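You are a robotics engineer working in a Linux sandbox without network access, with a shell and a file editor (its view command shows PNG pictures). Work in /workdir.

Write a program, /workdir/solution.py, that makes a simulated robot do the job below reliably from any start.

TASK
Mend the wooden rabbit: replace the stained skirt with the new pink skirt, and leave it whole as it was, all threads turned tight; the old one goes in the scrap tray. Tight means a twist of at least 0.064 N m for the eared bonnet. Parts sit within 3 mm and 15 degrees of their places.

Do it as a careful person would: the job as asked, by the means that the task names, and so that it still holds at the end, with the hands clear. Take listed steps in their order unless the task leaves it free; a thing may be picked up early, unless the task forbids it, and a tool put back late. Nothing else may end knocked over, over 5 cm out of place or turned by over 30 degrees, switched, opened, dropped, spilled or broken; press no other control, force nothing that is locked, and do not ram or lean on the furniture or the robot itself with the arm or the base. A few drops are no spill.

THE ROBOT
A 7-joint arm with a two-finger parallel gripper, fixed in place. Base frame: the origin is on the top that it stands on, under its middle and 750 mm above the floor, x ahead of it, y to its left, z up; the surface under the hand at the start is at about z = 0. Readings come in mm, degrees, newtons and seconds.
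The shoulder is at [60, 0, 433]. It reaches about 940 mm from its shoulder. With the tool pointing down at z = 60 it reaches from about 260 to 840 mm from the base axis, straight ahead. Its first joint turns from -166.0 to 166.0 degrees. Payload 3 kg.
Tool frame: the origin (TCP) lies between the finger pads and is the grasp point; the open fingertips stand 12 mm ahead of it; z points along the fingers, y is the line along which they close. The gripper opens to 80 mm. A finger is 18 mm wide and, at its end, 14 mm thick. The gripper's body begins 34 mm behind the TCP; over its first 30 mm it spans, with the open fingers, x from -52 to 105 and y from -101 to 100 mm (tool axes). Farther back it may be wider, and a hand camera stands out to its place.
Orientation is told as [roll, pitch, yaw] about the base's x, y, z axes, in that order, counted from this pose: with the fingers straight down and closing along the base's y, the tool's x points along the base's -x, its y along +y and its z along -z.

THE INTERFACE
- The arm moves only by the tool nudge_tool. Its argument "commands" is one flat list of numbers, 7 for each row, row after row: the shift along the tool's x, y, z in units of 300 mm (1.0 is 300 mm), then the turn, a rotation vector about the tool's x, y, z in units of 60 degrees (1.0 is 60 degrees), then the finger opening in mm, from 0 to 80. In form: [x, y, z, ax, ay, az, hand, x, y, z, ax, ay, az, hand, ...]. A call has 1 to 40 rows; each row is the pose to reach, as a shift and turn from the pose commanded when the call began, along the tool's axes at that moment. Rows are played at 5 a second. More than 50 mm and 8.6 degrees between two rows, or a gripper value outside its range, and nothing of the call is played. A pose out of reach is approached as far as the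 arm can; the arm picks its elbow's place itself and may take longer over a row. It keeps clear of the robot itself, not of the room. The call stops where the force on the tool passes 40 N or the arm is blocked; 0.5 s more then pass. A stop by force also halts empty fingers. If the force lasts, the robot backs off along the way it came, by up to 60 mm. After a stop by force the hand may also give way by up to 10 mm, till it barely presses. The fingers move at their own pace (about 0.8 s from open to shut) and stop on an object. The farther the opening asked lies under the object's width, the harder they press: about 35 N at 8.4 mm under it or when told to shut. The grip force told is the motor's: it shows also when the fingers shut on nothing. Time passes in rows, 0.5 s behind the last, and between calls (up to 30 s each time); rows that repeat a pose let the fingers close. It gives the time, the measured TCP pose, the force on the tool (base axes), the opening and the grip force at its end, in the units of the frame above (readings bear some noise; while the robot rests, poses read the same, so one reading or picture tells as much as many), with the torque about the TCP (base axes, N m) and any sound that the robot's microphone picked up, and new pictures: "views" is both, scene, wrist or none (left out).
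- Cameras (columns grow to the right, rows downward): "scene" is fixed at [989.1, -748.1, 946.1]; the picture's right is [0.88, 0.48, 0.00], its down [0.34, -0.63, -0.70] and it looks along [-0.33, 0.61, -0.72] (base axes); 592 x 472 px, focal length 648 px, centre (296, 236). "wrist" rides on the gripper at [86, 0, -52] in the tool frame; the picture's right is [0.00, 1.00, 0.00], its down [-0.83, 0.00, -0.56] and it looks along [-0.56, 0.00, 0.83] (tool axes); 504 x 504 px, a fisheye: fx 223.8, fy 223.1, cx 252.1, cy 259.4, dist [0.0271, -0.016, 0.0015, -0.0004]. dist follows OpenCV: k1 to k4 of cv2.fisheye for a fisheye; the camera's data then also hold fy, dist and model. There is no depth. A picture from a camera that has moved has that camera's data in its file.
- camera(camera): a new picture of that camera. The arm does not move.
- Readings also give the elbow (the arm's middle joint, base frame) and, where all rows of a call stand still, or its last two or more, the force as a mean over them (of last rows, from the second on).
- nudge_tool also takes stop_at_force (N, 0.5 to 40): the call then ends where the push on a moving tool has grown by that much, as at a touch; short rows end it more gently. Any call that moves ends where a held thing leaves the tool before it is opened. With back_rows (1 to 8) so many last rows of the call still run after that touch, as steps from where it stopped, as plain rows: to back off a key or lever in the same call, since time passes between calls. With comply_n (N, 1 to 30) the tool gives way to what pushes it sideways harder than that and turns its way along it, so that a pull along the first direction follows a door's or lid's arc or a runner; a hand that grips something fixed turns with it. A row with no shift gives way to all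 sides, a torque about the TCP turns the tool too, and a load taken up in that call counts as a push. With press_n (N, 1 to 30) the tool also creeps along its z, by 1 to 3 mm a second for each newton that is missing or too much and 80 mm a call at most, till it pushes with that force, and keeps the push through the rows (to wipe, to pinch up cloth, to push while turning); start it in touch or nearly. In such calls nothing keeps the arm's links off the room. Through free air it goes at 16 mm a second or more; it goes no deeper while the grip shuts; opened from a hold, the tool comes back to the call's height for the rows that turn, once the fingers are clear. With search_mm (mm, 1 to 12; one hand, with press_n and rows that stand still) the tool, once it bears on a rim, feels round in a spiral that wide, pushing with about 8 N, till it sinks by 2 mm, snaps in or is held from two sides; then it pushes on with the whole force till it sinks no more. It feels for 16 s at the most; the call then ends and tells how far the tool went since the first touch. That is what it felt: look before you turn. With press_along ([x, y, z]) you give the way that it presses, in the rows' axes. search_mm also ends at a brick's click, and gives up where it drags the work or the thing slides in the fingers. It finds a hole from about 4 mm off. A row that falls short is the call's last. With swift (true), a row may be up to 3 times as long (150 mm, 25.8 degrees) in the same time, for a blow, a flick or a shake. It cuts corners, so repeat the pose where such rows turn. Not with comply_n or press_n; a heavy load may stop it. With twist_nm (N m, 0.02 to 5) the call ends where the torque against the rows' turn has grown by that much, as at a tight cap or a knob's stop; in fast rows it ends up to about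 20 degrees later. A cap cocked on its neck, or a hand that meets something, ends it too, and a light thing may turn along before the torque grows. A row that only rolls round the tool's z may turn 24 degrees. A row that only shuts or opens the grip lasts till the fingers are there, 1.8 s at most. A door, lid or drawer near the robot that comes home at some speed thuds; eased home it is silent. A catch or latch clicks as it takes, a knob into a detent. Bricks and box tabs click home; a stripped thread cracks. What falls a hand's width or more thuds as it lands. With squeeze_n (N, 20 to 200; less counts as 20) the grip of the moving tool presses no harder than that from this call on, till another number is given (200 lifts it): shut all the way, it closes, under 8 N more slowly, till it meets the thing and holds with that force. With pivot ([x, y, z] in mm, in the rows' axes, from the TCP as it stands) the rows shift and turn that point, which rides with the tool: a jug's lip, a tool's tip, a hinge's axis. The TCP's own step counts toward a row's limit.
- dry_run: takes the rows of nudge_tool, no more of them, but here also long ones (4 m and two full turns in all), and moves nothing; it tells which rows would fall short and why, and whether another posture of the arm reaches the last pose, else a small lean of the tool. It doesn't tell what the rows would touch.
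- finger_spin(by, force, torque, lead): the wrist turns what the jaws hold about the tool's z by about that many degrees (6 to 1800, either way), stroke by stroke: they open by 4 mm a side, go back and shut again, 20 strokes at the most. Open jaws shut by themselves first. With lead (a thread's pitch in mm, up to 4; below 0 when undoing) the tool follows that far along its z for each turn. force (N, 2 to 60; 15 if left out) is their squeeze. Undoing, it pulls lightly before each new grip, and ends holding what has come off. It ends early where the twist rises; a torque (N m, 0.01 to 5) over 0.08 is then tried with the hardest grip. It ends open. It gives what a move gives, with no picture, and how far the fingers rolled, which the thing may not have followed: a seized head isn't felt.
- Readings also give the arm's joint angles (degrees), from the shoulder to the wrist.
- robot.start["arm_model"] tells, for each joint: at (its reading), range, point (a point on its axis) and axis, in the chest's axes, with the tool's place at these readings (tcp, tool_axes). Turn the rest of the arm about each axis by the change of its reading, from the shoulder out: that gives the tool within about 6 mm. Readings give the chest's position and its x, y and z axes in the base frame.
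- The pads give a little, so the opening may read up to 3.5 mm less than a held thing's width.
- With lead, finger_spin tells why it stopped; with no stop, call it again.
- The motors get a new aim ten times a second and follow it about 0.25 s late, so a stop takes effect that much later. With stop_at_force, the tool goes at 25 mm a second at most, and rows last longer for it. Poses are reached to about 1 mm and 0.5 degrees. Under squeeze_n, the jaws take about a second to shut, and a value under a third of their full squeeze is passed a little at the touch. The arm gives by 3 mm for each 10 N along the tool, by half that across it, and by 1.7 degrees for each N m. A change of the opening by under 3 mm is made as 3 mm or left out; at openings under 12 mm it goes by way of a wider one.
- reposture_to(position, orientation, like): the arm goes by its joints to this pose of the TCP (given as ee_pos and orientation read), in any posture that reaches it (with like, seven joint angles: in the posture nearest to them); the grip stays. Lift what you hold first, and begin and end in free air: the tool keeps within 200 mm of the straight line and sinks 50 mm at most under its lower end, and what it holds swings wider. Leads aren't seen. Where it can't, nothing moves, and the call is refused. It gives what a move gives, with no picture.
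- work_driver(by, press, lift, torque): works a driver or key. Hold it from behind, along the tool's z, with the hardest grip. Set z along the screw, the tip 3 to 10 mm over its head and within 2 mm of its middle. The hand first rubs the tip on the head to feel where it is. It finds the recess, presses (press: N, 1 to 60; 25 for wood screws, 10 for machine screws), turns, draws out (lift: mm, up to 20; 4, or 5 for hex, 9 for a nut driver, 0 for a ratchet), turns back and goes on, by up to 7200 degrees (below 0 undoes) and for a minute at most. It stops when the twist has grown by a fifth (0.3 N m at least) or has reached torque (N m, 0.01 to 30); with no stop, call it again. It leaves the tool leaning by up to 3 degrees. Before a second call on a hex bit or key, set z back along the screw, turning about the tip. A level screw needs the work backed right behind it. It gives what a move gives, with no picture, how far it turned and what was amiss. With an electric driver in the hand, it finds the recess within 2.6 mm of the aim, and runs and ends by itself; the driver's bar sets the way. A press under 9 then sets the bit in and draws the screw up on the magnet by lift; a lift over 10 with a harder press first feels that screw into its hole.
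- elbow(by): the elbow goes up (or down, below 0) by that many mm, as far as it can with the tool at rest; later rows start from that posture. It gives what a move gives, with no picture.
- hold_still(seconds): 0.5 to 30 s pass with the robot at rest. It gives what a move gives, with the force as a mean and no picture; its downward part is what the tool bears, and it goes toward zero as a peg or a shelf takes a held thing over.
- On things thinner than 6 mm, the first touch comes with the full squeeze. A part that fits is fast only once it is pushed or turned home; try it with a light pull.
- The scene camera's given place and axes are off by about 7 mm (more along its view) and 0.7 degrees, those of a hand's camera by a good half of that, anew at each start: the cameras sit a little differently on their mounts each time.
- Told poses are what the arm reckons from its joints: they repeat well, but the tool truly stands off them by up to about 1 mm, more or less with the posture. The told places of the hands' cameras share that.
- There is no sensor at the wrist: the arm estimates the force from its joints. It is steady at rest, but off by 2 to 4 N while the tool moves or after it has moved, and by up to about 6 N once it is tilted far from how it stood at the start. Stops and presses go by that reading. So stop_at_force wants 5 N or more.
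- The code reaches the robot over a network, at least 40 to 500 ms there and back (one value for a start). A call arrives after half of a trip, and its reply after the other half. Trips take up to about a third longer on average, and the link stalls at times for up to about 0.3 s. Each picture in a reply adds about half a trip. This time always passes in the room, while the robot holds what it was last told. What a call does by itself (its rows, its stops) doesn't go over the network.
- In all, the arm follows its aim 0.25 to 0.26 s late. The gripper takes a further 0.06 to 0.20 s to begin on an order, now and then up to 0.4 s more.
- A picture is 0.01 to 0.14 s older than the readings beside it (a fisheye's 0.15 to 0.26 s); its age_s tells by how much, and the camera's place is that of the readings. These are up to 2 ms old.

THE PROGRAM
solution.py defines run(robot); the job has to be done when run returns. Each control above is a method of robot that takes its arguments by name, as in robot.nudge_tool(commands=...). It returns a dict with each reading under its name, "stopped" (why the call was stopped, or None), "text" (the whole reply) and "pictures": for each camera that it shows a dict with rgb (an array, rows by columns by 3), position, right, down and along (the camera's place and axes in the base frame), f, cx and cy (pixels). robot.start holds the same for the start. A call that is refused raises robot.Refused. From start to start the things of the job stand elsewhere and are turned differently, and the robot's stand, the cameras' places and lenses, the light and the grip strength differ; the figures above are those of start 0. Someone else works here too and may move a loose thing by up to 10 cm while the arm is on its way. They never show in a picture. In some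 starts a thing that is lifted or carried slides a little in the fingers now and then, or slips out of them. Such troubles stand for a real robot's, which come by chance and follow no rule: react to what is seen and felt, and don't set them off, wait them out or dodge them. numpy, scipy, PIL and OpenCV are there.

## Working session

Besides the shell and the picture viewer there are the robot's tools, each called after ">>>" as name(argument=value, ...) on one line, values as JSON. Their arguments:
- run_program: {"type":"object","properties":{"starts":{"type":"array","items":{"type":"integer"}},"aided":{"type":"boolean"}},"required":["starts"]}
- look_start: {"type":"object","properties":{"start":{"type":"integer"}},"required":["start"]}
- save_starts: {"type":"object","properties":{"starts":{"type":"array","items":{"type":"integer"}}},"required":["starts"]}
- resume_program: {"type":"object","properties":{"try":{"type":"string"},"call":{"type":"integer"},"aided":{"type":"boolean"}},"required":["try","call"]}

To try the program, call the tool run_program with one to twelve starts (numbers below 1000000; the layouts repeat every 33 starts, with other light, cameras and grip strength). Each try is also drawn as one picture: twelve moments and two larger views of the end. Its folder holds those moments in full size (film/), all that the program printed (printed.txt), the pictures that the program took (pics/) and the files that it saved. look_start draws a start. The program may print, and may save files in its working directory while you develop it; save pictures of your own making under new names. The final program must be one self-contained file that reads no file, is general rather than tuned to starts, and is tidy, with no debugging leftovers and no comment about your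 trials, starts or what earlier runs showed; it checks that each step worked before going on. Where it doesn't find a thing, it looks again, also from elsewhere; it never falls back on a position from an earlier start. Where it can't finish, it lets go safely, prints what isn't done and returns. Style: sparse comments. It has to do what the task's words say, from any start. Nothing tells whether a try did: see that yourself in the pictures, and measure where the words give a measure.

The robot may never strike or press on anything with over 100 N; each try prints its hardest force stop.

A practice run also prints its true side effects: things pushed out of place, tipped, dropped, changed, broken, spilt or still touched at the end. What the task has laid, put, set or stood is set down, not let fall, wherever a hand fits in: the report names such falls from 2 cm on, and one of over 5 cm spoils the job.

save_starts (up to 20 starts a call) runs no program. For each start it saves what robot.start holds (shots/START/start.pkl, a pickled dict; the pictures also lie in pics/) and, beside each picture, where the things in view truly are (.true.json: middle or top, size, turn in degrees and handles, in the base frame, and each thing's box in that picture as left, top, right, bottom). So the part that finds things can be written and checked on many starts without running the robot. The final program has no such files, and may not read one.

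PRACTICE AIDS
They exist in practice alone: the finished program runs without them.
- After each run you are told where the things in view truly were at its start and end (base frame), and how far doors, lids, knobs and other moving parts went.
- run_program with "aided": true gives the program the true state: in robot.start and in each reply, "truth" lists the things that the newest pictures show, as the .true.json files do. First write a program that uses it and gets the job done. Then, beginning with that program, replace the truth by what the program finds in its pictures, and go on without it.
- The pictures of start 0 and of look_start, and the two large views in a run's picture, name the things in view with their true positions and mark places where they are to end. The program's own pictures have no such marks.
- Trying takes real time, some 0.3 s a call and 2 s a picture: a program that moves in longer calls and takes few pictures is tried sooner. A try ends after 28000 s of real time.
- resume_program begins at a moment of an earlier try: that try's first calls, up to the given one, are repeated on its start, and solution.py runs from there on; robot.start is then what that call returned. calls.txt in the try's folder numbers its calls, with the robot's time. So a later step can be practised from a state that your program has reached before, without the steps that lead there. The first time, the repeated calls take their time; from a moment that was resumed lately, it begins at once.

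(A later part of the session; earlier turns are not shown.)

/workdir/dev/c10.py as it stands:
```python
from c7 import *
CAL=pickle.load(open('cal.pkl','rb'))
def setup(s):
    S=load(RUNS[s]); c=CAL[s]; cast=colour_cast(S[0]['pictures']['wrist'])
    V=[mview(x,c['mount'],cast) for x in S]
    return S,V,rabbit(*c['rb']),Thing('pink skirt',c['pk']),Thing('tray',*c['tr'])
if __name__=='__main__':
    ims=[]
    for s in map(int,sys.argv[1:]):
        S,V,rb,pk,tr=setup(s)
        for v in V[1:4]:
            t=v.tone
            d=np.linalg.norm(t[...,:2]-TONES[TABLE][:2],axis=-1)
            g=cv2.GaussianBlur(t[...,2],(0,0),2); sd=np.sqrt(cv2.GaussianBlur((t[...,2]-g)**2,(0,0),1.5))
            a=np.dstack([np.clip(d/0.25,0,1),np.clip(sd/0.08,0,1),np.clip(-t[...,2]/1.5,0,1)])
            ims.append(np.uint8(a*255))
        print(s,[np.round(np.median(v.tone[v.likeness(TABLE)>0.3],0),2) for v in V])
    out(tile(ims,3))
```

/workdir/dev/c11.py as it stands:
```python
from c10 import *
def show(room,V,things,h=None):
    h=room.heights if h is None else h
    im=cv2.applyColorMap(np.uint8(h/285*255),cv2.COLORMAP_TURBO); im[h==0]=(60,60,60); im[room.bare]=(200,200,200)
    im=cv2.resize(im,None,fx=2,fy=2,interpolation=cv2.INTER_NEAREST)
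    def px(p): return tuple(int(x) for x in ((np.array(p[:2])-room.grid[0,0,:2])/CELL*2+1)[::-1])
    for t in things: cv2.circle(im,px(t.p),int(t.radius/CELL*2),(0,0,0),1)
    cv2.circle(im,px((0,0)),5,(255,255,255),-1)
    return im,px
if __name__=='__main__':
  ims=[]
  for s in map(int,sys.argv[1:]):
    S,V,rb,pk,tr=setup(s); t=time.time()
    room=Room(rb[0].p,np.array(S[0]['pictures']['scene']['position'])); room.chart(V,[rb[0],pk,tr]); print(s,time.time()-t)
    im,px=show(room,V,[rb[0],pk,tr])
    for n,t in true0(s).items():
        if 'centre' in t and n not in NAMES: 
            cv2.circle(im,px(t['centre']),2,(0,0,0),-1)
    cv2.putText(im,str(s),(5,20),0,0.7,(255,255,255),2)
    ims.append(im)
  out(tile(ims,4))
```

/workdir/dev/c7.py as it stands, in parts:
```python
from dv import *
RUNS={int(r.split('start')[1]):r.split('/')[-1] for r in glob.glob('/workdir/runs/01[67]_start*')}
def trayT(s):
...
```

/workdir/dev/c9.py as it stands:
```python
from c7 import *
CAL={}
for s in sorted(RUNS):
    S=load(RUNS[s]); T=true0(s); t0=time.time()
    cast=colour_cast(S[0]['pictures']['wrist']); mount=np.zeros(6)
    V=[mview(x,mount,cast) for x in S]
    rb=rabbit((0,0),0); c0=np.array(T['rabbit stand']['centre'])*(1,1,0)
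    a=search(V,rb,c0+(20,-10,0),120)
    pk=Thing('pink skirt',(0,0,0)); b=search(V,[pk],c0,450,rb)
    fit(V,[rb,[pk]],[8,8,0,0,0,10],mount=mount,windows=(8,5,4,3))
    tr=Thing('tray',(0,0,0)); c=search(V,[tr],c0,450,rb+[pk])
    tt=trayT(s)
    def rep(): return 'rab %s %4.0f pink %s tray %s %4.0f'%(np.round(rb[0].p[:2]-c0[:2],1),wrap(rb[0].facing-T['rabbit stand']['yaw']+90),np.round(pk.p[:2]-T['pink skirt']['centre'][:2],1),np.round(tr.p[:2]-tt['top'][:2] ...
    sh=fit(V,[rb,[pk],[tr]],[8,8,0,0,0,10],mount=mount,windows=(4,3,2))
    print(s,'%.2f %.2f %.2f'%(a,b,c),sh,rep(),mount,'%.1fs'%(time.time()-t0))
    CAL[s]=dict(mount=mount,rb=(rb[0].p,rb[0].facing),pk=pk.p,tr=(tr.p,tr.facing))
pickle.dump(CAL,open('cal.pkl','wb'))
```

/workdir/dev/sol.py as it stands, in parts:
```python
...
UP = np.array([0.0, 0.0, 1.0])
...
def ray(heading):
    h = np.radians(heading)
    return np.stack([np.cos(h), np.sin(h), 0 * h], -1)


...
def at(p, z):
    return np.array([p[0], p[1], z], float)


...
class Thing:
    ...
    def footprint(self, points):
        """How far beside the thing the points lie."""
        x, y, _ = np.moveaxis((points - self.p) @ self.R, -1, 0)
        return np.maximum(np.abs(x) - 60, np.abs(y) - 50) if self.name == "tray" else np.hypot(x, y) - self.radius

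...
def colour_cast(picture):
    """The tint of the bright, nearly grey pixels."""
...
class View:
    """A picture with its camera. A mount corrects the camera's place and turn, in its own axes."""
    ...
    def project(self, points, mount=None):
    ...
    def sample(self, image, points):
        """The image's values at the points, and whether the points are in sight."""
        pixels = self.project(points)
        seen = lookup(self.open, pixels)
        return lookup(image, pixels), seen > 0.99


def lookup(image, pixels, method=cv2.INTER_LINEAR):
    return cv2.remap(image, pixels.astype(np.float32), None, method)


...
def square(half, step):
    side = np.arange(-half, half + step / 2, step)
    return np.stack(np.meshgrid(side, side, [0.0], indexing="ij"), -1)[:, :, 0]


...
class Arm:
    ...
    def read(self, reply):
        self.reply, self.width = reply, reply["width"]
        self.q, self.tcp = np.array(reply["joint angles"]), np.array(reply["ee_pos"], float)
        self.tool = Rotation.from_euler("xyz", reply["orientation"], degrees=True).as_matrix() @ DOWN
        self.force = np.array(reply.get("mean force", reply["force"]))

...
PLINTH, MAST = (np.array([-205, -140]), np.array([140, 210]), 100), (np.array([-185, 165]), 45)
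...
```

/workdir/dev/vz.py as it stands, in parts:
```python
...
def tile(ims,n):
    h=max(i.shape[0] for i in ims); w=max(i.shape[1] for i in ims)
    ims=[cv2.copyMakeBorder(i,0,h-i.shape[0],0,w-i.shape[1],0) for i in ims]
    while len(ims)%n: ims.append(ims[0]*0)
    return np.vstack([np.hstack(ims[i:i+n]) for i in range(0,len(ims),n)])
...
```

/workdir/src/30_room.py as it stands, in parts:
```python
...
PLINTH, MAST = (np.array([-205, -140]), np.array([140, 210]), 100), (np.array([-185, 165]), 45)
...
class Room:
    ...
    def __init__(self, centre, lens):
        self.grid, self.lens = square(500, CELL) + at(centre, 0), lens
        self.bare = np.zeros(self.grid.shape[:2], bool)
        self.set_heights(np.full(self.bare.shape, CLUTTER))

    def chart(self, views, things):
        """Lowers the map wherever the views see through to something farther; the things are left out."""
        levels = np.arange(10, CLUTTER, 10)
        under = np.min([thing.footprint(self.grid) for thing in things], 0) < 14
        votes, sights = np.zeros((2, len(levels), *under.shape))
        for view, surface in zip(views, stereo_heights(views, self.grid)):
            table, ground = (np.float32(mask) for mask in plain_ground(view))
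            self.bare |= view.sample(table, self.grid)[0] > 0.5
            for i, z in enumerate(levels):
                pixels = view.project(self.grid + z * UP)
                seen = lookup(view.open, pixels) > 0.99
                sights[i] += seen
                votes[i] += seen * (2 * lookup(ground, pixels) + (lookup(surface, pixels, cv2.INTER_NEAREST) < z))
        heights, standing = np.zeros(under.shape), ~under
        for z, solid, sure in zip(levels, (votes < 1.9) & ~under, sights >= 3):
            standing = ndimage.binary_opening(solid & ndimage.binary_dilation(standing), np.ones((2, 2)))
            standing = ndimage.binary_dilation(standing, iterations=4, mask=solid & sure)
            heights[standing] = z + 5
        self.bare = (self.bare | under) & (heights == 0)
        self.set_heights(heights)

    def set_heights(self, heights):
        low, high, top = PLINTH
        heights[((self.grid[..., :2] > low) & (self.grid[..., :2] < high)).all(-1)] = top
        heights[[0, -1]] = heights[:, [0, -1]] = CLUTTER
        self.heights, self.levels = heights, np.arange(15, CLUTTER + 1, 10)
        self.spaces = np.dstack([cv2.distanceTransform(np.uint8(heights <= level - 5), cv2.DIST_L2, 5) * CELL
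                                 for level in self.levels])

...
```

>>> run_program(starts=[0,8,10,11,12,15,25,30], aided=true)

```text
start 0: the program ran to its end; ended at 35 s after 23 calls; force stops 0; side effects: none; picture: runs/018_start0/film.png
truly, at the start (base frame, mm): rabbit stand middle [641.0, -31.0, 86.0], turned 39.0 degrees; pink skirt middle [700.0, -213.0, 25.0], turned 13.0 degrees; blue bodice middle [644.0, -34.0, 91.0], turned 39.0 degrees; ruff collar middle [641.0, -31.0, 115.0], turned 39.0 degrees; wooden rabbit head middle [644.0, -34.0, 140.0], turned 39.0 degrees; eared bonnet middle [641.0, -31.0, 194.0], turned 39.0 degrees; stained skirt middle [641.0, -31.0, 47.0], turned 39.0 degrees; scrap tray top [660.0, 125.0, 4.0], turned 90.0 degrees; doll ear middle [269.0, -163.0, 224.0], turned to 0.1 degrees (shut -60.0, open 60.0); ball of yarn middle [379.0, 67.0, 104.0], turned -70.0 degrees; ball of yarn middle [448.0, 1.0, 49.0], turned -83.0 degrees; ball of yarn middle [337.0, -14.0, 53.0], turned 110.0 degrees; doll ear middle [195.0, -161.0, 224.0], turned to 0.1 degrees (shut -60.0, open 60.0); wicker basket middle [390.0, 70.0, 43.0], turned -82.0 degrees; far doll arm middle [297.0, -209.0, 67.0], turned to 0.0 degrees (shut -40.0, open 170.0); ball of yarn middle [427.0, 153.0, 55.0], turned 99.0 degrees
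truly, at the end (base frame, mm): rabbit stand middle [641.0, -31.0, 86.0], turned 39.0 degrees; pink skirt middle [700.0, -213.0, 25.0], turned 13.0 degrees; blue bodice middle [644.0, -34.0, 91.0], turned 39.0 degrees; ruff collar middle [641.0, -31.0, 115.0], turned 39.0 degrees; wooden rabbit head middle [644.0, -34.0, 140.0], turned 39.0 degrees; eared bonnet middle [641.0, -31.0, 194.0], turned 39.0 degrees; stained skirt middle [641.0, -31.0, 47.0], turned 39.0 degrees; scrap tray top [660.0, 125.0, 4.0], turned 90.0 degrees; doll ear middle [269.0, -163.0, 224.0], turned to 0.1 degrees (shut -60.0, open 60.0); ball of yarn middle [448.0, 1.0, 49.0], turned -83.0 degrees; ball of yarn middle [379.0, 67.0, 104.0], turned -70.0 degrees; doll ear middle [195.0, -161.0, 224.0], turned to 0.1 degrees (shut -60.0, open 60.0); far doll arm middle [297.0, -209.0, 67.0], turned to 0.0 degrees (shut -40.0, open 170.0); ball of yarn middle [337.0, -14.0, 53.0], turned 110.0 degrees
truly, parts that move: doll ear turns from -60 (shut) to 60 (open) degrees: 0.1 at the start, 0.1 to 0.1 on the way, 0.1 at the end; doll ear turns from -60 (shut) to 60 (open) degrees: 0.1 at the start, 0.1 to 0.1 on the way, 0.1 at the end; far doll arm turns from -40 (shut) to 170 (open) degrees: 0 at the start, 0 to 0 on the way, 0 at the end; doll ear turns from -60 (shut) to 60 (open) degrees: 0.1 at the start, 0.1 to 0.1 on the way, 0.1 at the end
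1206 ways 0.625450118
[[-104, 60, 620], [-150, -260, 600], [0, 120, 620], [-104, -60, 620], [0, 240, 410], [208, -120, 410], [-120, -208, 410]]

start 8: the program ran to its end; ended at 33 s after 21 calls; force stops 0; side effects: none; picture: runs/018_start8/film.png
truly, at the start (base frame, mm): rabbit stand middle [332.0, -31.0, 86.0], turned -16.0 degrees; pink skirt middle [261.0, 160.0, 25.0], turned 66.0 degrees; blue bodice middle [331.0, -34.0, 91.0], turned -16.0 degrees; ruff collar middle [332.0, -31.0, 115.0], turned -16.0 degrees; wooden rabbit head middle [331.0, -34.0, 140.0], turned -16.0 degrees; eared bonnet middle [332.0, -31.0, 194.0], turned -16.0 degrees; stained skirt middle [332.0, -31.0, 47.0], turned -16.0 degrees; scrap tray top [575.0, -10.0, 4.0], turned 0.0 degrees; doll ear middle [287.0, 381.0, 224.0], turned to 0.1 degrees (shut -60.0, open 60.0); ball of yarn middle [517.0, 270.0, 104.0], turned -160.0 degrees; doll ear middle [290.0, 454.0, 224.0], turned to 0.1 degrees (shut -60.0, open 60.0); ball of yarn middle [436.0, 313.0, 53.0], turned 20.0 degrees; ball of yarn middle [451.0, 202.0, 49.0], turned -173.0 degrees; wicker basket middle [520.0, 260.0, 43.0], turned -172.0 degrees; ball of yarn middle [603.0, 223.0, 55.0], turned 9.0 degrees; ball of yarn middle [587.0, 330.0, 48.0], turned 176.0 degrees
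truly, at the end (base frame, mm): rabbit stand middle [332.0, -31.0, 86.0], turned -16.0 degrees; pink skirt middle [261.0, 160.0, 25.0], turned 66.0 degrees; blue bodice middle [331.0, -34.0, 91.0], turned -16.0 degrees; ruff collar middle [332.0, -31.0, 115.0], turned -16.0 degrees; wooden rabbit head middle [331.0, -34.0, 140.0], turned -16.0 degrees; eared bonnet middle [332.0, -31.0, 194.0], turned -16.0 degrees; stained skirt middle [332.0, -31.0, 47.0], turned -16.0 degrees; scrap tray top [575.0, -10.0, 4.0], turned 0.0 degrees
truly, parts that move: doll ear turns from -60 (shut) to 60 (open) degrees: 0.1 at the start, 0.1 to 0.1 on the way, 0.1 at the end; doll ear turns from -60 (shut) to 60 (open) degrees: 0.1 at the start, 0.1 to 0.1 on the way, 0.1 at the end; doll ear turns from -60 (shut) to 60 (open) degrees: 0.1 at the start, 0.1 to 0.1 on the way, 0.1 at the end
1304 ways 0.6521672600000001
[[-104, -60, 620], [-150, 260, 600], [150, -260, 600], [260, 150, 600], [208, 120, 410], [95, -55, 430], [0, -240, 410]]

start 10: the program ran to its end; ended at 34 s after 21 calls; force stops 0; side effects: none; picture: runs/018_start10/film.png
truly, at the start (base frame, mm): rabbit stand middle [342.0, -2.0, 86.0], turned -36.0 degrees; pink skirt middle [172.0, 69.0, 25.0], turned -104.0 degrees; blue bodice middle [340.0, -5.0, 91.0], turned -36.0 degrees; ruff collar middle [342.0, -2.0, 115.0], turned -36.0 degrees; wooden rabbit head middle [340.0, -5.0, 140.0], turned -36.0 degrees; eared bonnet middle [342.0, -2.0, 194.0], turned -36.0 degrees; stained skirt middle [342.0, -2.0, 47.0], turned -36.0 degrees; scrap tray top [525.0, -10.0, 4.0], turned 0.0 degrees; scrap tray middle [525.0, -10.0, 11.0], turned 0.0 degrees; ball of yarn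 middle [401.0, 202.0, 49.0], turned -173.0 degrees; ball of yarn middle [467.0, 270.0, 104.0], turned -160.0 degrees; ball of yarn middle [553.0, 223.0, 55.0], turned 9.0 degrees; wicker basket middle [470.0, 260.0, 43.0], turned -172.0 degrees; ball of yarn middle [386.0, 313.0, 53.0], turned 20.0 degrees; ball of yarn middle [537.0, 330.0, 48.0], turned 176.0 degrees
truly, at the end (base frame, mm): rabbit stand middle [342.0, -2.0, 86.0], turned -36.0 degrees; pink skirt middle [172.0, 69.0, 25.0], turned -104.0 degrees; blue bodice middle [340.0, -5.0, 91.0], turned -36.0 degrees; ruff collar middle [342.0, -2.0, 115.0], turned -36.0 degrees; wooden rabbit head middle [340.0, -5.0, 140.0], turned -36.0 degrees; eared bonnet middle [342.0, -2.0, 194.0], turned -36.0 degrees; stained skirt middle [342.0, -2.0, 47.0], turned -36.0 degrees; scrap tray top [525.0, -10.0, 4.0], turned 0.0 degrees; scrap tray middle [525.0, -10.0, 11.0], turned 0.0 degrees; ball of yarn middle [553.0, 223.0, 55.0], turned 9.0 degrees; ball of yarn middle [467.0, 270.0, 104.0], turned -160.0 degrees; ball of yarn middle [401.0, 202.0, 49.0], turned -173.0 degrees; wicker basket middle [470.0, 260.0, 43.0], turned -172.0 degrees; ball of yarn middle [537.0, 330.0, 48.0], turned 176.0 degrees
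truly, parts that move: doll ear turns from -60 (shut) to 60 (open) degrees: 0.1 at the start, 0.1 to 0.1 on the way, 0.1 at the end; doll ear turns from -60 (shut) to 60 (open) degrees: 0.1 at the start, 0.1 to 0.1 on the way, 0.1 at the end; doll ear turns from -60 (shut) to 60 (open) degrees: 0.1 at the start, 0.1 to 0.1 on the way, 0.1 at the end
1275 ways 0.5939909549999999
[[-60, 104, 620], [-150, -260, 600], [120, 0, 620], [-60, -104, 620], [120, -208, 410], [120, 208, 410], [240, 0, 410]]

start 11: the program ran to its end; ended at 27 s after 22 calls; force stops 0; side effects: none; picture: runs/018_start11/film.png
truly, at the start (base frame, mm): rabbit stand middle [28.0, -265.0, 86.0], turned -68.0 degrees; pink skirt middle [-50.0, -462.0, 25.0], turned 9.0 degrees; blue bodice middle [24.0, -266.0, 91.0], turned -68.0 degrees; ruff collar middle [28.0, -265.0, 115.0], turned -68.0 degrees; wooden rabbit head middle [24.0, -266.0, 140.0], turned -68.0 degrees; eared bonnet middle [28.0, -265.0, 194.0], turned -68.0 degrees; stained skirt middle [28.0, -265.0, 47.0], turned -68.0 degrees; scrap tray top [-10.0, -575.0, 4.0], turned -90.0 degrees; scrap tray middle [-10.0, -575.0, 11.0], turned -90.0 degrees; ball of yarn middle [202.0, -451.0, 49.0], turned 97.0 degrees
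truly, at the end (base frame, mm): rabbit stand middle [28.0, -265.0, 86.0], turned -68.0 degrees; pink skirt middle [-50.0, -462.0, 25.0], turned 9.0 degrees; blue bodice middle [24.0, -266.0, 91.0], turned -68.0 degrees; ruff collar middle [28.0, -265.0, 115.0], turned -68.0 degrees; wooden rabbit head middle [24.0, -266.0, 140.0], turned -68.0 degrees; eared bonnet middle [28.0, -265.0, 194.0], turned -68.0 degrees; stained skirt middle [28.0, -265.0, 47.0], turned -68.0 degrees; scrap tray top [-10.0, -575.0, 4.0], turned -90.0 degrees; ball of yarn middle [271.0, -517.0, 104.0], turned 110.0 degrees; ball of yarn middle [202.0, -451.0, 49.0], turned 97.0 degrees; ball of yarn middle [223.0, -603.0, 55.0], turned -81.0 degrees; wicker basket middle [260.0, -520.0, 43.0], turned 98.0 degrees; ball of yarn middle [313.0, -436.0, 53.0], turned -70.0 degrees; doll ear middle [381.0, -287.0, 224.0], turned to 0.1 degrees (shut -60.0, open 60.0); ball of yarn middle [330.0, -587.0, 48.0], turned 86.0 degrees; scrap tray middle [-10.0, -575.0, 11.0], turned -90.0 degrees
truly, parts that move: doll ear turns from -60 (shut) to 60 (open) degrees: 0.1 at the start, 0.1 to 0.1 on the way, 0.1 at the end; doll ear turns from -60 (shut) to 60 (open) degrees: 0.1 at the start, 0.1 to 0.1 on the way, 0.1 at the end; far doll arm turns from -40 (shut) to 170 (open) degrees: 0 at the start, 0 to 0 on the way, 0 at the end; doll ear turns from -60 (shut) to 60 (open) degrees: 0.1 at the start, 0.1 to 0.1 on the way, 0.1 at the end
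1260 ways 0.5573344119999999
[[-104, -60, 620], [-150, 260, 600], [120, 0, 620], [-104, -60, 620], [240, 0, 410], [-208, -120, 410], [120, -208, 410]]

start 12: the program ran to its end; ended at 37 s after 22 calls; force stops 0; side effects: none; picture: runs/018_start12/film.png
truly, at the start (base frame, mm): rabbit stand middle [716.0, -28.0, 86.0], turned 85.0 degrees; pink skirt middle [596.0, -4.0, 25.0], turned 35.0 degrees; blue bodice middle [720.0, -29.0, 91.0], turned 85.0 degrees; ruff collar middle [716.0, -28.0, 115.0], turned 85.0 degrees; wooden rabbit head middle [720.0, -29.0, 140.0], turned 85.0 degrees; eared bonnet middle [716.0, -28.0, 194.0], turned 85.0 degrees; stained skirt middle [716.0, -28.0, 47.0], turned 85.0 degrees; scrap tray top [660.0, 125.0, 4.0], turned 90.0 degrees; doll ear middle [269.0, -163.0, 224.0], turned to 0.1 degrees (shut -60.0, open 60.0); doll ear middle [195.0, -161.0, 224.0], turned to 0.1 degrees (shut -60.0, open 60.0); felt rabbit doll middle [230.0, -211.0, 106.0], turned -90.0 degrees; far doll arm middle [297.0, -209.0, 67.0], turned to 0.0 degrees (shut -40.0, open 170.0); pink ribbon roll middle [351.0, -336.0, 19.0], turned -90.0 degrees; lace roll middle [335.0, -299.0, 18.0], turned -90.0 degrees; grey ribbon roll middle [310.0, -285.0, 20.0], turned -90.0 degrees; doll skirt middle [227.0, -235.0, 50.0], its own corners [[177.0, -216.0, 6.0], [168.0, -348.0, 36.0], [268.0, -344.0, 33.0], [278.0, -169.0, 11.0]], 49% lying open
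truly, at the end (base frame, mm): rabbit stand middle [716.0, -28.0, 86.0], turned 85.0 degrees; pink skirt middle [596.0, -4.0, 25.0], turned 35.0 degrees; blue bodice middle [720.0, -29.0, 91.0], turned 85.0 degrees; ruff collar middle [716.0, -28.0, 115.0], turned 85.0 degrees; wooden rabbit head middle [720.0, -29.0, 140.0], turned 85.0 degrees; eared bonnet middle [716.0, -28.0, 194.0], turned 85.0 degrees; stained skirt middle [716.0, -28.0, 47.0], turned 85.0 degrees; scrap tray top [660.0, 125.0, 4.0], turned 90.0 degrees
truly, parts that move: doll ear turns from -60 (shut) to 60 (open) degrees: 0.1 at the start, 0.1 to 0.1 on the way, 0.1 at the end; doll ear turns from -60 (shut) to 60 (open) degrees: 0.1 at the start, 0.1 to 0.1 on the way, 0.1 at the end; far doll arm turns from -40 (shut) to 170 (open) degrees: 0 at the start, 0 to 0 on the way, 0 at the end
1062 ways 0.60359483
[[-120, 0, 620], [0, 300, 600], [-60, -104, 620], [-260, 150, 600], [-208, -120, 410], [120, 208, 410], [120, -208, 410]]

start 15: the program ran to its end; ended at 36 s after 21 calls; force stops 0; side effects: none; picture: runs/018_start15/film.png
truly, at the start (base frame, mm): rabbit stand middle [269.0, 188.0, 86.0], turned 52.0 degrees; pink skirt middle [146.0, 225.0, 25.0], turned -22.0 degrees; blue bodice middle [272.0, 186.0, 91.0], turned 52.0 degrees; ruff collar middle [269.0, 188.0, 115.0], turned 52.0 degrees; wooden rabbit head middle [272.0, 185.0, 140.0], turned 52.0 degrees; eared bonnet middle [269.0, 188.0, 194.0], turned 52.0 degrees; stained skirt middle [269.0, 188.0, 47.0], turned 52.0 degrees; scrap tray top [343.0, 329.0, 4.0], turned 45.0 degrees; scrap tray middle [343.0, 329.0, 11.0], turned 45.0 degrees
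truly, at the end (base frame, mm): rabbit stand middle [269.0, 188.0, 86.0], turned 52.0 degrees; pink skirt middle [146.0, 225.0, 25.0], turned -22.0 degrees; blue bodice middle [272.0, 186.0, 91.0], turned 52.0 degrees; ruff collar middle [269.0, 188.0, 115.0], turned 52.0 degrees; wooden rabbit head middle [272.0, 185.0, 140.0], turned 52.0 degrees; eared bonnet middle [269.0, 188.0, 194.0], turned 52.0 degrees; stained skirt middle [269.0, 188.0, 47.0], turned 52.0 degrees; scrap tray top [343.0, 329.0, 4.0], turned 45.0 degrees; scrap tray middle [343.0, 329.0, 11.0], turned 45.0 degrees; ball of yarn middle [105.0, 392.0, 49.0], turned -128.0 degrees; ball of yarn middle [104.0, 486.0, 104.0], turned -115.0 degrees; ball of yarn middle [198.0, 513.0, 55.0], turned 54.0 degrees; wicker basket middle [113.0, 481.0, 43.0], turned -127.0 degrees
truly, parts that move: doll ear turns from -60 (shut) to 60 (open) degrees: 0.1 at the start, 0.1 to 0.1 on the way, 0.1 at the end; doll ear turns from -60 (shut) to 60 (open) degrees: 0.1 at the start, 0.1 to 0.1 on the way, 0.1 at the end
1241 ways 0.615248547
[[0, -120, 620], [-150, 260, 600], [300, 0, 600], [60, 104, 620], [-120, 208, 410], [208, 120, 410], [55, 95, 430]]

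start 25: the program ran to its end; ended at 26 s after 21 calls; force stops 0; side effects: none; picture: runs/018_start25/film.png
truly, at the start (base frame, mm): rabbit stand middle [715.0, -108.0, 86.0], turned 69.0 degrees; pink skirt middle [539.0, -170.0, 25.0], turned -39.0 degrees; blue bodice middle [718.0, -110.0, 91.0], turned 69.0 degrees; ruff collar middle [715.0, -108.0, 115.0], turned 69.0 degrees; wooden rabbit head middle [718.0, -110.0, 140.0], turned 69.0 degrees; eared bonnet middle [715.0, -108.0, 194.0], turned 69.0 degrees; stained skirt middle [715.0, -108.0, 47.0], turned 69.0 degrees; scrap tray top [660.0, 125.0, 4.0], turned 90.0 degrees; doll ear middle [269.0, -163.0, 224.0], turned to 0.1 degrees (shut -60.0, open 60.0); doll ear middle [195.0, -161.0, 224.0], turned to 0.1 degrees (shut -60.0, open 60.0); far doll arm middle [297.0, -209.0, 67.0], turned to 0.0 degrees (shut -40.0, open 170.0); felt rabbit doll middle [230.0, -211.0, 106.0], turned -90.0 degrees; lace roll middle [335.0, -299.0, 18.0], turned -90.0 degrees; pink ribbon roll middle [351.0, -336.0, 19.0], turned -90.0 degrees; grey ribbon roll middle [310.0, -285.0, 20.0], turned -90.0 degrees; bead-head pin middle [349.0, -482.0, 58.0], turned -90.0 degrees
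truly, at the end (base frame, mm): rabbit stand middle [715.0, -108.0, 86.0], turned 69.0 degrees; pink skirt middle [539.0, -170.0, 25.0], turned -39.0 degrees; blue bodice middle [718.0, -110.0, 91.0], turned 69.0 degrees; ruff collar middle [715.0, -108.0, 115.0], turned 69.0 degrees; wooden rabbit head middle [718.0, -110.0, 140.0], turned 69.0 degrees; eared bonnet middle [715.0, -108.0, 194.0], turned 69.0 degrees; stained skirt middle [715.0, -108.0, 47.0], turned 69.0 degrees; scrap tray top [660.0, 125.0, 4.0], turned 90.0 degrees; doll ear middle [269.0, -163.0, 224.0], turned to 0.1 degrees (shut -60.0, open 60.0); far doll arm middle [297.0, -209.0, 67.0], turned to 0.0 degrees (shut -40.0, open 170.0); pink ribbon roll middle [351.0, -336.0, 19.0], turned -90.0 degrees; lace roll middle [335.0, -299.0, 18.0], turned -90.0 degrees; doll ear middle [195.0, -161.0, 224.0], turned to 0.1 degrees (shut -60.0, open 60.0); grey ribbon roll middle [310.0, -285.0, 20.0], turned -90.0 degrees; felt rabbit doll middle [230.0, -211.0, 106.0], turned -90.0 degrees; ball of yarn middle [448.0, 1.0, 49.0], turned -83.0 degrees
truly, parts that move: doll ear turns from -60 (shut) to 60 (open) degrees: 0.1 at the start, 0.1 to 0.1 on the way, 0.1 at the end; doll ear turns from -60 (shut) to 60 (open) degrees: 0.1 at the start, 0.1 to 0.1 on the way, 0.1 at the end; far doll arm turns from -40 (shut) to 170 (open) degrees: 0 at the start, 0 to 0 on the way, 0 at the end; doll ear turns from -60 (shut) to 60 (open) degrees: 0.1 at the start, 0.1 to 0.1 on the way, 0.1 at the end
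1039 ways 0.575332504
[[-104, 60, 620], [-150, -260, 600], [0, 300, 600], [-120, 0, 620], [95, -55, 430], [-208, 120, 410], [-208, -120, 410]]

start 30: the program ran to its end; ended at 36 s after 21 calls; force stops 0; side effects: none; picture: runs/018_start30/film.png
truly, at the start (base frame, mm): rabbit stand middle [298.0, -76.0, 86.0], turned -10.0 degrees; pink skirt middle [271.0, 37.0, 25.0], turned -109.0 degrees; blue bodice middle [297.0, -80.0, 91.0], turned -10.0 degrees; ruff collar middle [298.0, -76.0, 115.0], turned -10.0 degrees; wooden rabbit head middle [297.0, -80.0, 140.0], turned -10.0 degrees; eared bonnet middle [298.0, -76.0, 194.0], turned -10.0 degrees; stained skirt middle [298.0, -76.0, 47.0], turned -10.0 degrees; scrap tray top [525.0, -10.0, 4.0], turned 0.0 degrees
truly, at the end (base frame, mm): rabbit stand middle [298.0, -76.0, 86.0], turned -10.0 degrees; pink skirt middle [271.0, 37.0, 25.0], turned -109.0 degrees; blue bodice middle [297.0, -80.0, 91.0], turned -10.0 degrees; ruff collar middle [298.0, -76.0, 115.0], turned -10.0 degrees; wooden rabbit head middle [297.0, -80.0, 140.0], turned -10.0 degrees; eared bonnet middle [298.0, -76.0, 194.0], turned -10.0 degrees; stained skirt middle [298.0, -76.0, 47.0], turned -10.0 degrees; scrap tray top [525.0, -10.0, 4.0], turned 0.0 degrees; ball of yarn middle [401.0, 202.0, 49.0], turned -173.0 degrees; scrap tray middle [525.0, -10.0, 11.0], turned 0.0 degrees; ball of yarn middle [467.0, 270.0, 104.0], turned -160.0 degrees; ball of yarn middle [553.0, 223.0, 55.0], turned 9.0 degrees; wicker basket middle [470.0, 260.0, 43.0], turned -172.0 degrees; ball of yarn middle [386.0, 313.0, 53.0], turned 20.0 degrees; doll ear middle [237.0, 381.0, 224.0], turned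 to 0.1 degrees (shut -60.0, open 60.0)
truly, parts that move: doll ear turns from -60 (shut) to 60 (open) degrees: 0.1 at the start, 0.1 to 0.1 on the way, 0.1 at the end; doll ear turns from -60 (shut) to 60 (open) degrees: 0.1 at the start, 0.1 to 0.1 on the way, 0.1 at the end; doll ear turns from -60 (shut) to 60 (open) degrees: 0.1 at the start, 0.1 to 0.1 on the way, 0.1 at the end
1263 ways 0.5970322379999999
[[-60, -104, 620], [0, 300, 600], [104, -60, 620], [0, -300, 600], [120, 208, 410], [240, 0, 410], [95, 55, 430]]
```

```bash
cd /workdir/dev; sed -i "s#01\[67\]_start\*#018_start*#" c7.py; python3 c9.py; python3 - <<'E'
p='/workdir/src/30_room.py'; s=open(p).read()
s=s.replace('''        under = np.min([thing.footprint(self.grid) for thing in things], 0) < 14
''','''        under = np.min([thing.footprint(self.grid) for thing in things], 0) < 14
        known = under | ndimage.binary_dilation(self.plinth, iterations=3)
''').replace('standing = np.zeros(under.shape), ~under','standing = np.zeros(under.shape), ~known').replace('(votes < 1.9) & ~under','(votes < 1.9) & ~known')
s=s.replace('''        self.bare = np.zeros(self.grid.shape[:2], bool)
''','''        self.bare = np.zeros(self.grid.shape[:2], bool)
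        self.plinth = ((self.grid[..., :2] > PLINTH[0]) & (self.grid[..., :2] < PLINTH[1])).all(-1)
''').replace('''        low, high, top = PLINTH
        heights[((self.grid[..., :2] > low) & (self.grid[..., :2] < high)).all(-1)] = top
''','''        heights[self.plinth] = PLINTH[2]
''').replace("(self.bare | under) & (heights == 0)","(self.bare | under) & (heights == 0) & ~self.plinth")
open(p,'w').write(s)
E
python3 c11.py 0 8 10 11 12 15 25 30
```

```text
0 0.43 0.53 0.63 [0.89 0.95 0.89] rab [ 0.6 -0.4]   -1 pink [ 0.1 -0.6] tray [ 0.3 -0.5]    0 [-4.44  1.78  1.47  0.29 -0.25 -0.05] 8.4s
8 0.43 0.50 0.68 [0.81 0.9  0.9 ] rab [-0.7  0.7]   -0 pink [-0.5  1.1] tray [ 1.1 -0.3]   -0 [ 3.52  2.79 -2.03 -0.13  0.05 -0.17] 7.6s
10 0.46 0.39 0.64 [0.81 0.93 0.89] rab [ 0.7 -0.4]   -0 pink [ 1.  -0.6] tray [ 1.2 -0.9]   -0 [ 0.6   1.73  1.35  0.26 -0.2   0.24] 7.4s
11 0.39 0.49 0.59 [0.79 0.98 0.84] rab [0.2 1.1]   -1 pink [0.4 1. ] tray [ 0.6 -0.3]   -0 [-0.67 -1.08 11.12  0.42 -0.07 -0.1 ] 7.6s
12 0.42 0.48 0.57 [0.85 0.92 0.82] rab [ 1.4 -0.8]    0 pink [ 1.1 -0.2] tray [ 0.9 -0.1]    0 [ 4.12 -1.02  8.74  0.28  0.07  0.31] 7.5s
15 0.40 0.47 0.70 [0.88 0.93 0.86] rab [-1.  -0.2]   -0 pink [-1.1  0. ] tray [-0.8  0.9]   -0 [-3.93  0.4  -4.58  0.6   0.04 -0.16] 7.4s
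25 0.40 0.46 0.66 [0.87 0.96 0.9 ] rab [ 0.8 -1. ]   -0 pink [ 1.1 -1. ] tray [1.9 0.2]   -1 [ 4.06  2.   11.05  0.21 -0.14 -0.1 ] 7.4s
30 0.44 0.55 0.70 [0.86 0.95 0.88] rab [0.1 0.2]   -1 pink [-0.2  0.7] tray [0.6 0.2]   -0 [ 2.63 -5.94  7.09  0.31 -0.04  0.68] 7.7s
0 9.01585054397583
8 9.149487495422363
10 9.087494134902954
11 8.796159744262695
12 9.265288352966309
15 9.166730165481567
25 8.879281282424927
30 8.830846786499023
```

View /workdir/view/a.png

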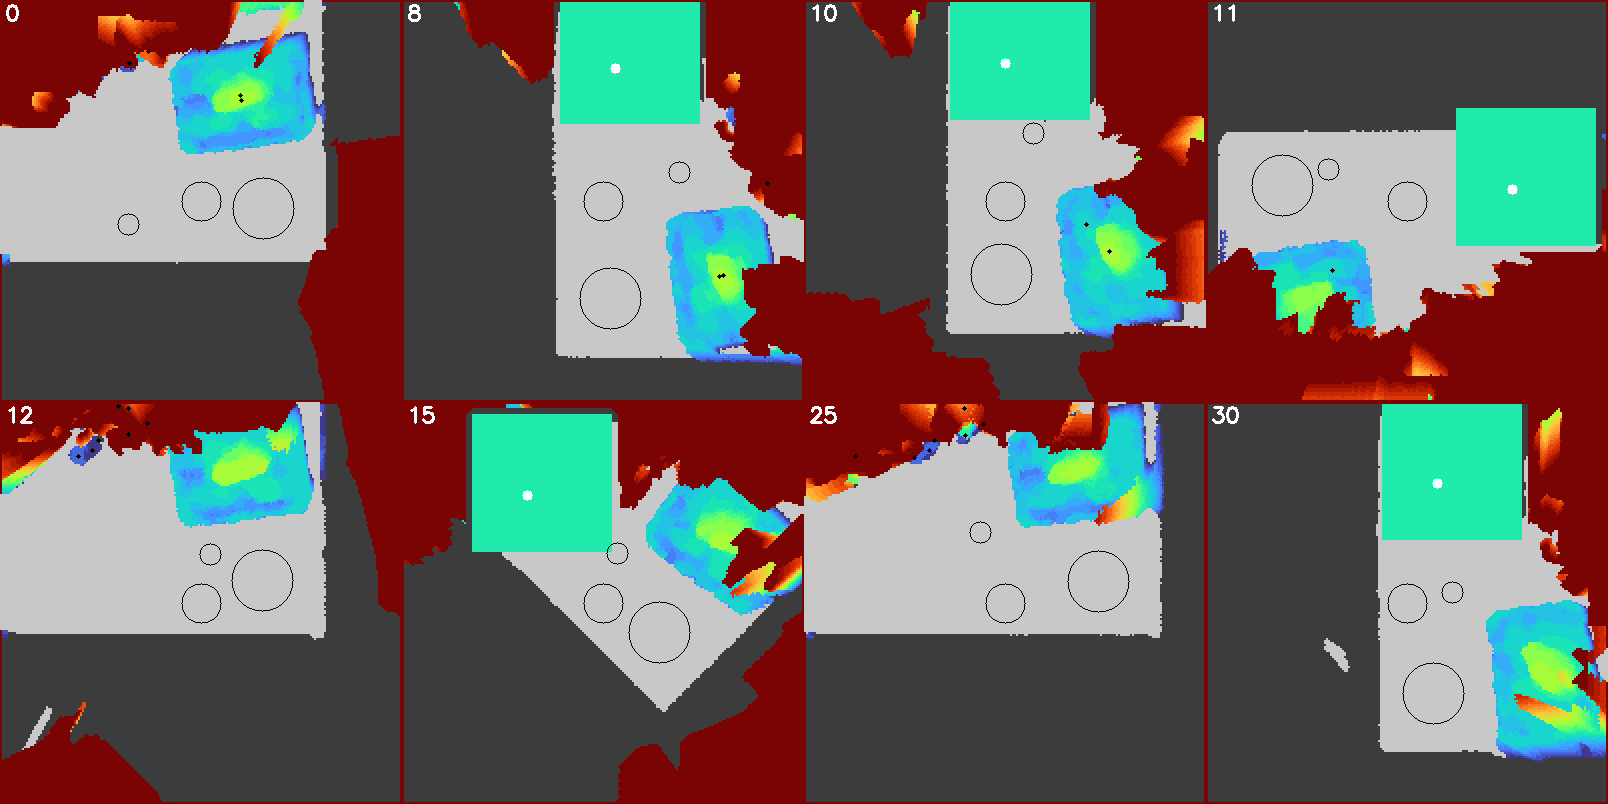

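```bash
cd /workdir/dev; cat > c13.py <<'E'
from c10 import *
ims=[]
for s in (15,11,10,8):
    S,V,rb,pk,tr=setup(s)
    g=square(330,1.65)+(0,0,100)
    best=sorted(V,key=lambda v:-v.sample(v.open,g)[1].mean())[:2]
    pic=S[0]['pictures']['scene']; best.append(View(pic,colour_cast(pic)))
    for v in best:
        im=np.ascontiguousarray(lookup(np.ascontiguousarray(v.picture['rgb'][:,:,::-1]),v.project(g)))
        px=lambda p:(int((p[1]+330)/1.65),int((p[0]+330)/1.65))
        cv2.rectangle(im,px(PLINTH[0]),px(PLINTH[1]),(0,255,255),1); cv2.circle(im,px(MAST[0]),int(MAST[1]/1.65),(0,255,255),1)
        ims.append(im)
out(tile(ims,3))
E
python3 c13.py
```

```text
(no output)
```

View /workdir/view/a.png

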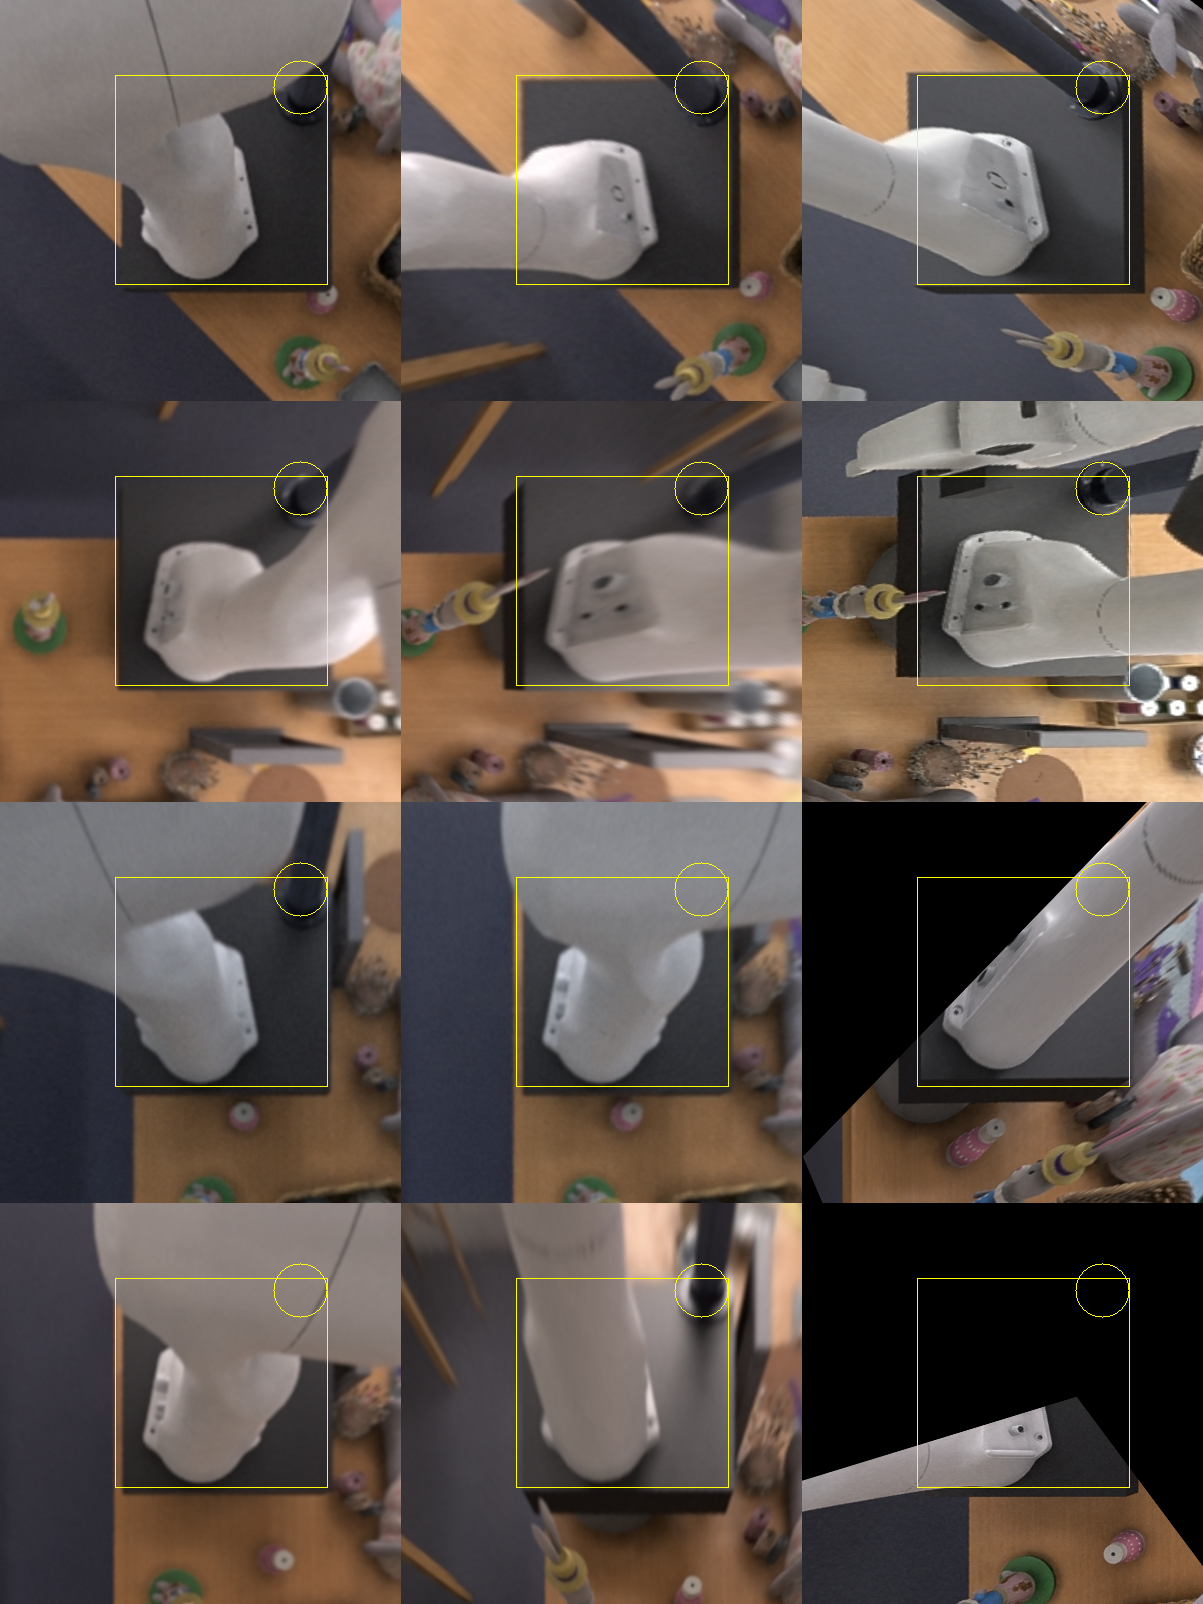

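```bash
cd /workdir/dev; cat > c14.py <<'E'
from c10 import *
ims=[]
def draw(v):
    k=2.2
    im=cv2.resize(np.ascontiguousarray(v.picture['rgb'][:,:,::-1]),None,fx=k,fy=k,interpolation=cv2.INTER_CUBIC)
    im=np.uint8(255*(im/255)**0.6)
    pts=[]
    for z in (70,100):
        c=[(-205,-140),(140,-140),(140,210),(-205,210),(-205,-140)]
        for a,b in zip(c,c[1:]): pts+=list(np.linspace(at(a,z),at(b,z),50))
    for r,z in ((150,0),(150,20)): pts+=list(ray(np.arange(0,360,3))*r+z*UP)
    u=(v.project(np.array(pts))+0.5)*k-0.5
    for x,y in u: cv2.circle(im,(int(round(x)),int(round(y))),1,(0,255,255),-1)
    c=np.clip(((v.project(np.array([[60,0,40.]]))[0])*k).astype(int),260,np.array(im.shape[1::-1])-260)
    return im[c[1]-260:c[1]+260,c[0]-260:c[0]+260]
for s in (10,8,30):
    S,V,rb,pk,tr=setup(s)
    g=np.array([[[150,0,10.]]])
    ok=[v for v in V if v.sample(v.open,g)[1].all()]
    for v in sorted(ok,key=lambda v:-v.origin[0]/v.origin[2])[:2]: ims.append(draw(v))
out(tile(ims,3))
E
python3 c14.py
```

```text
(no output)
```

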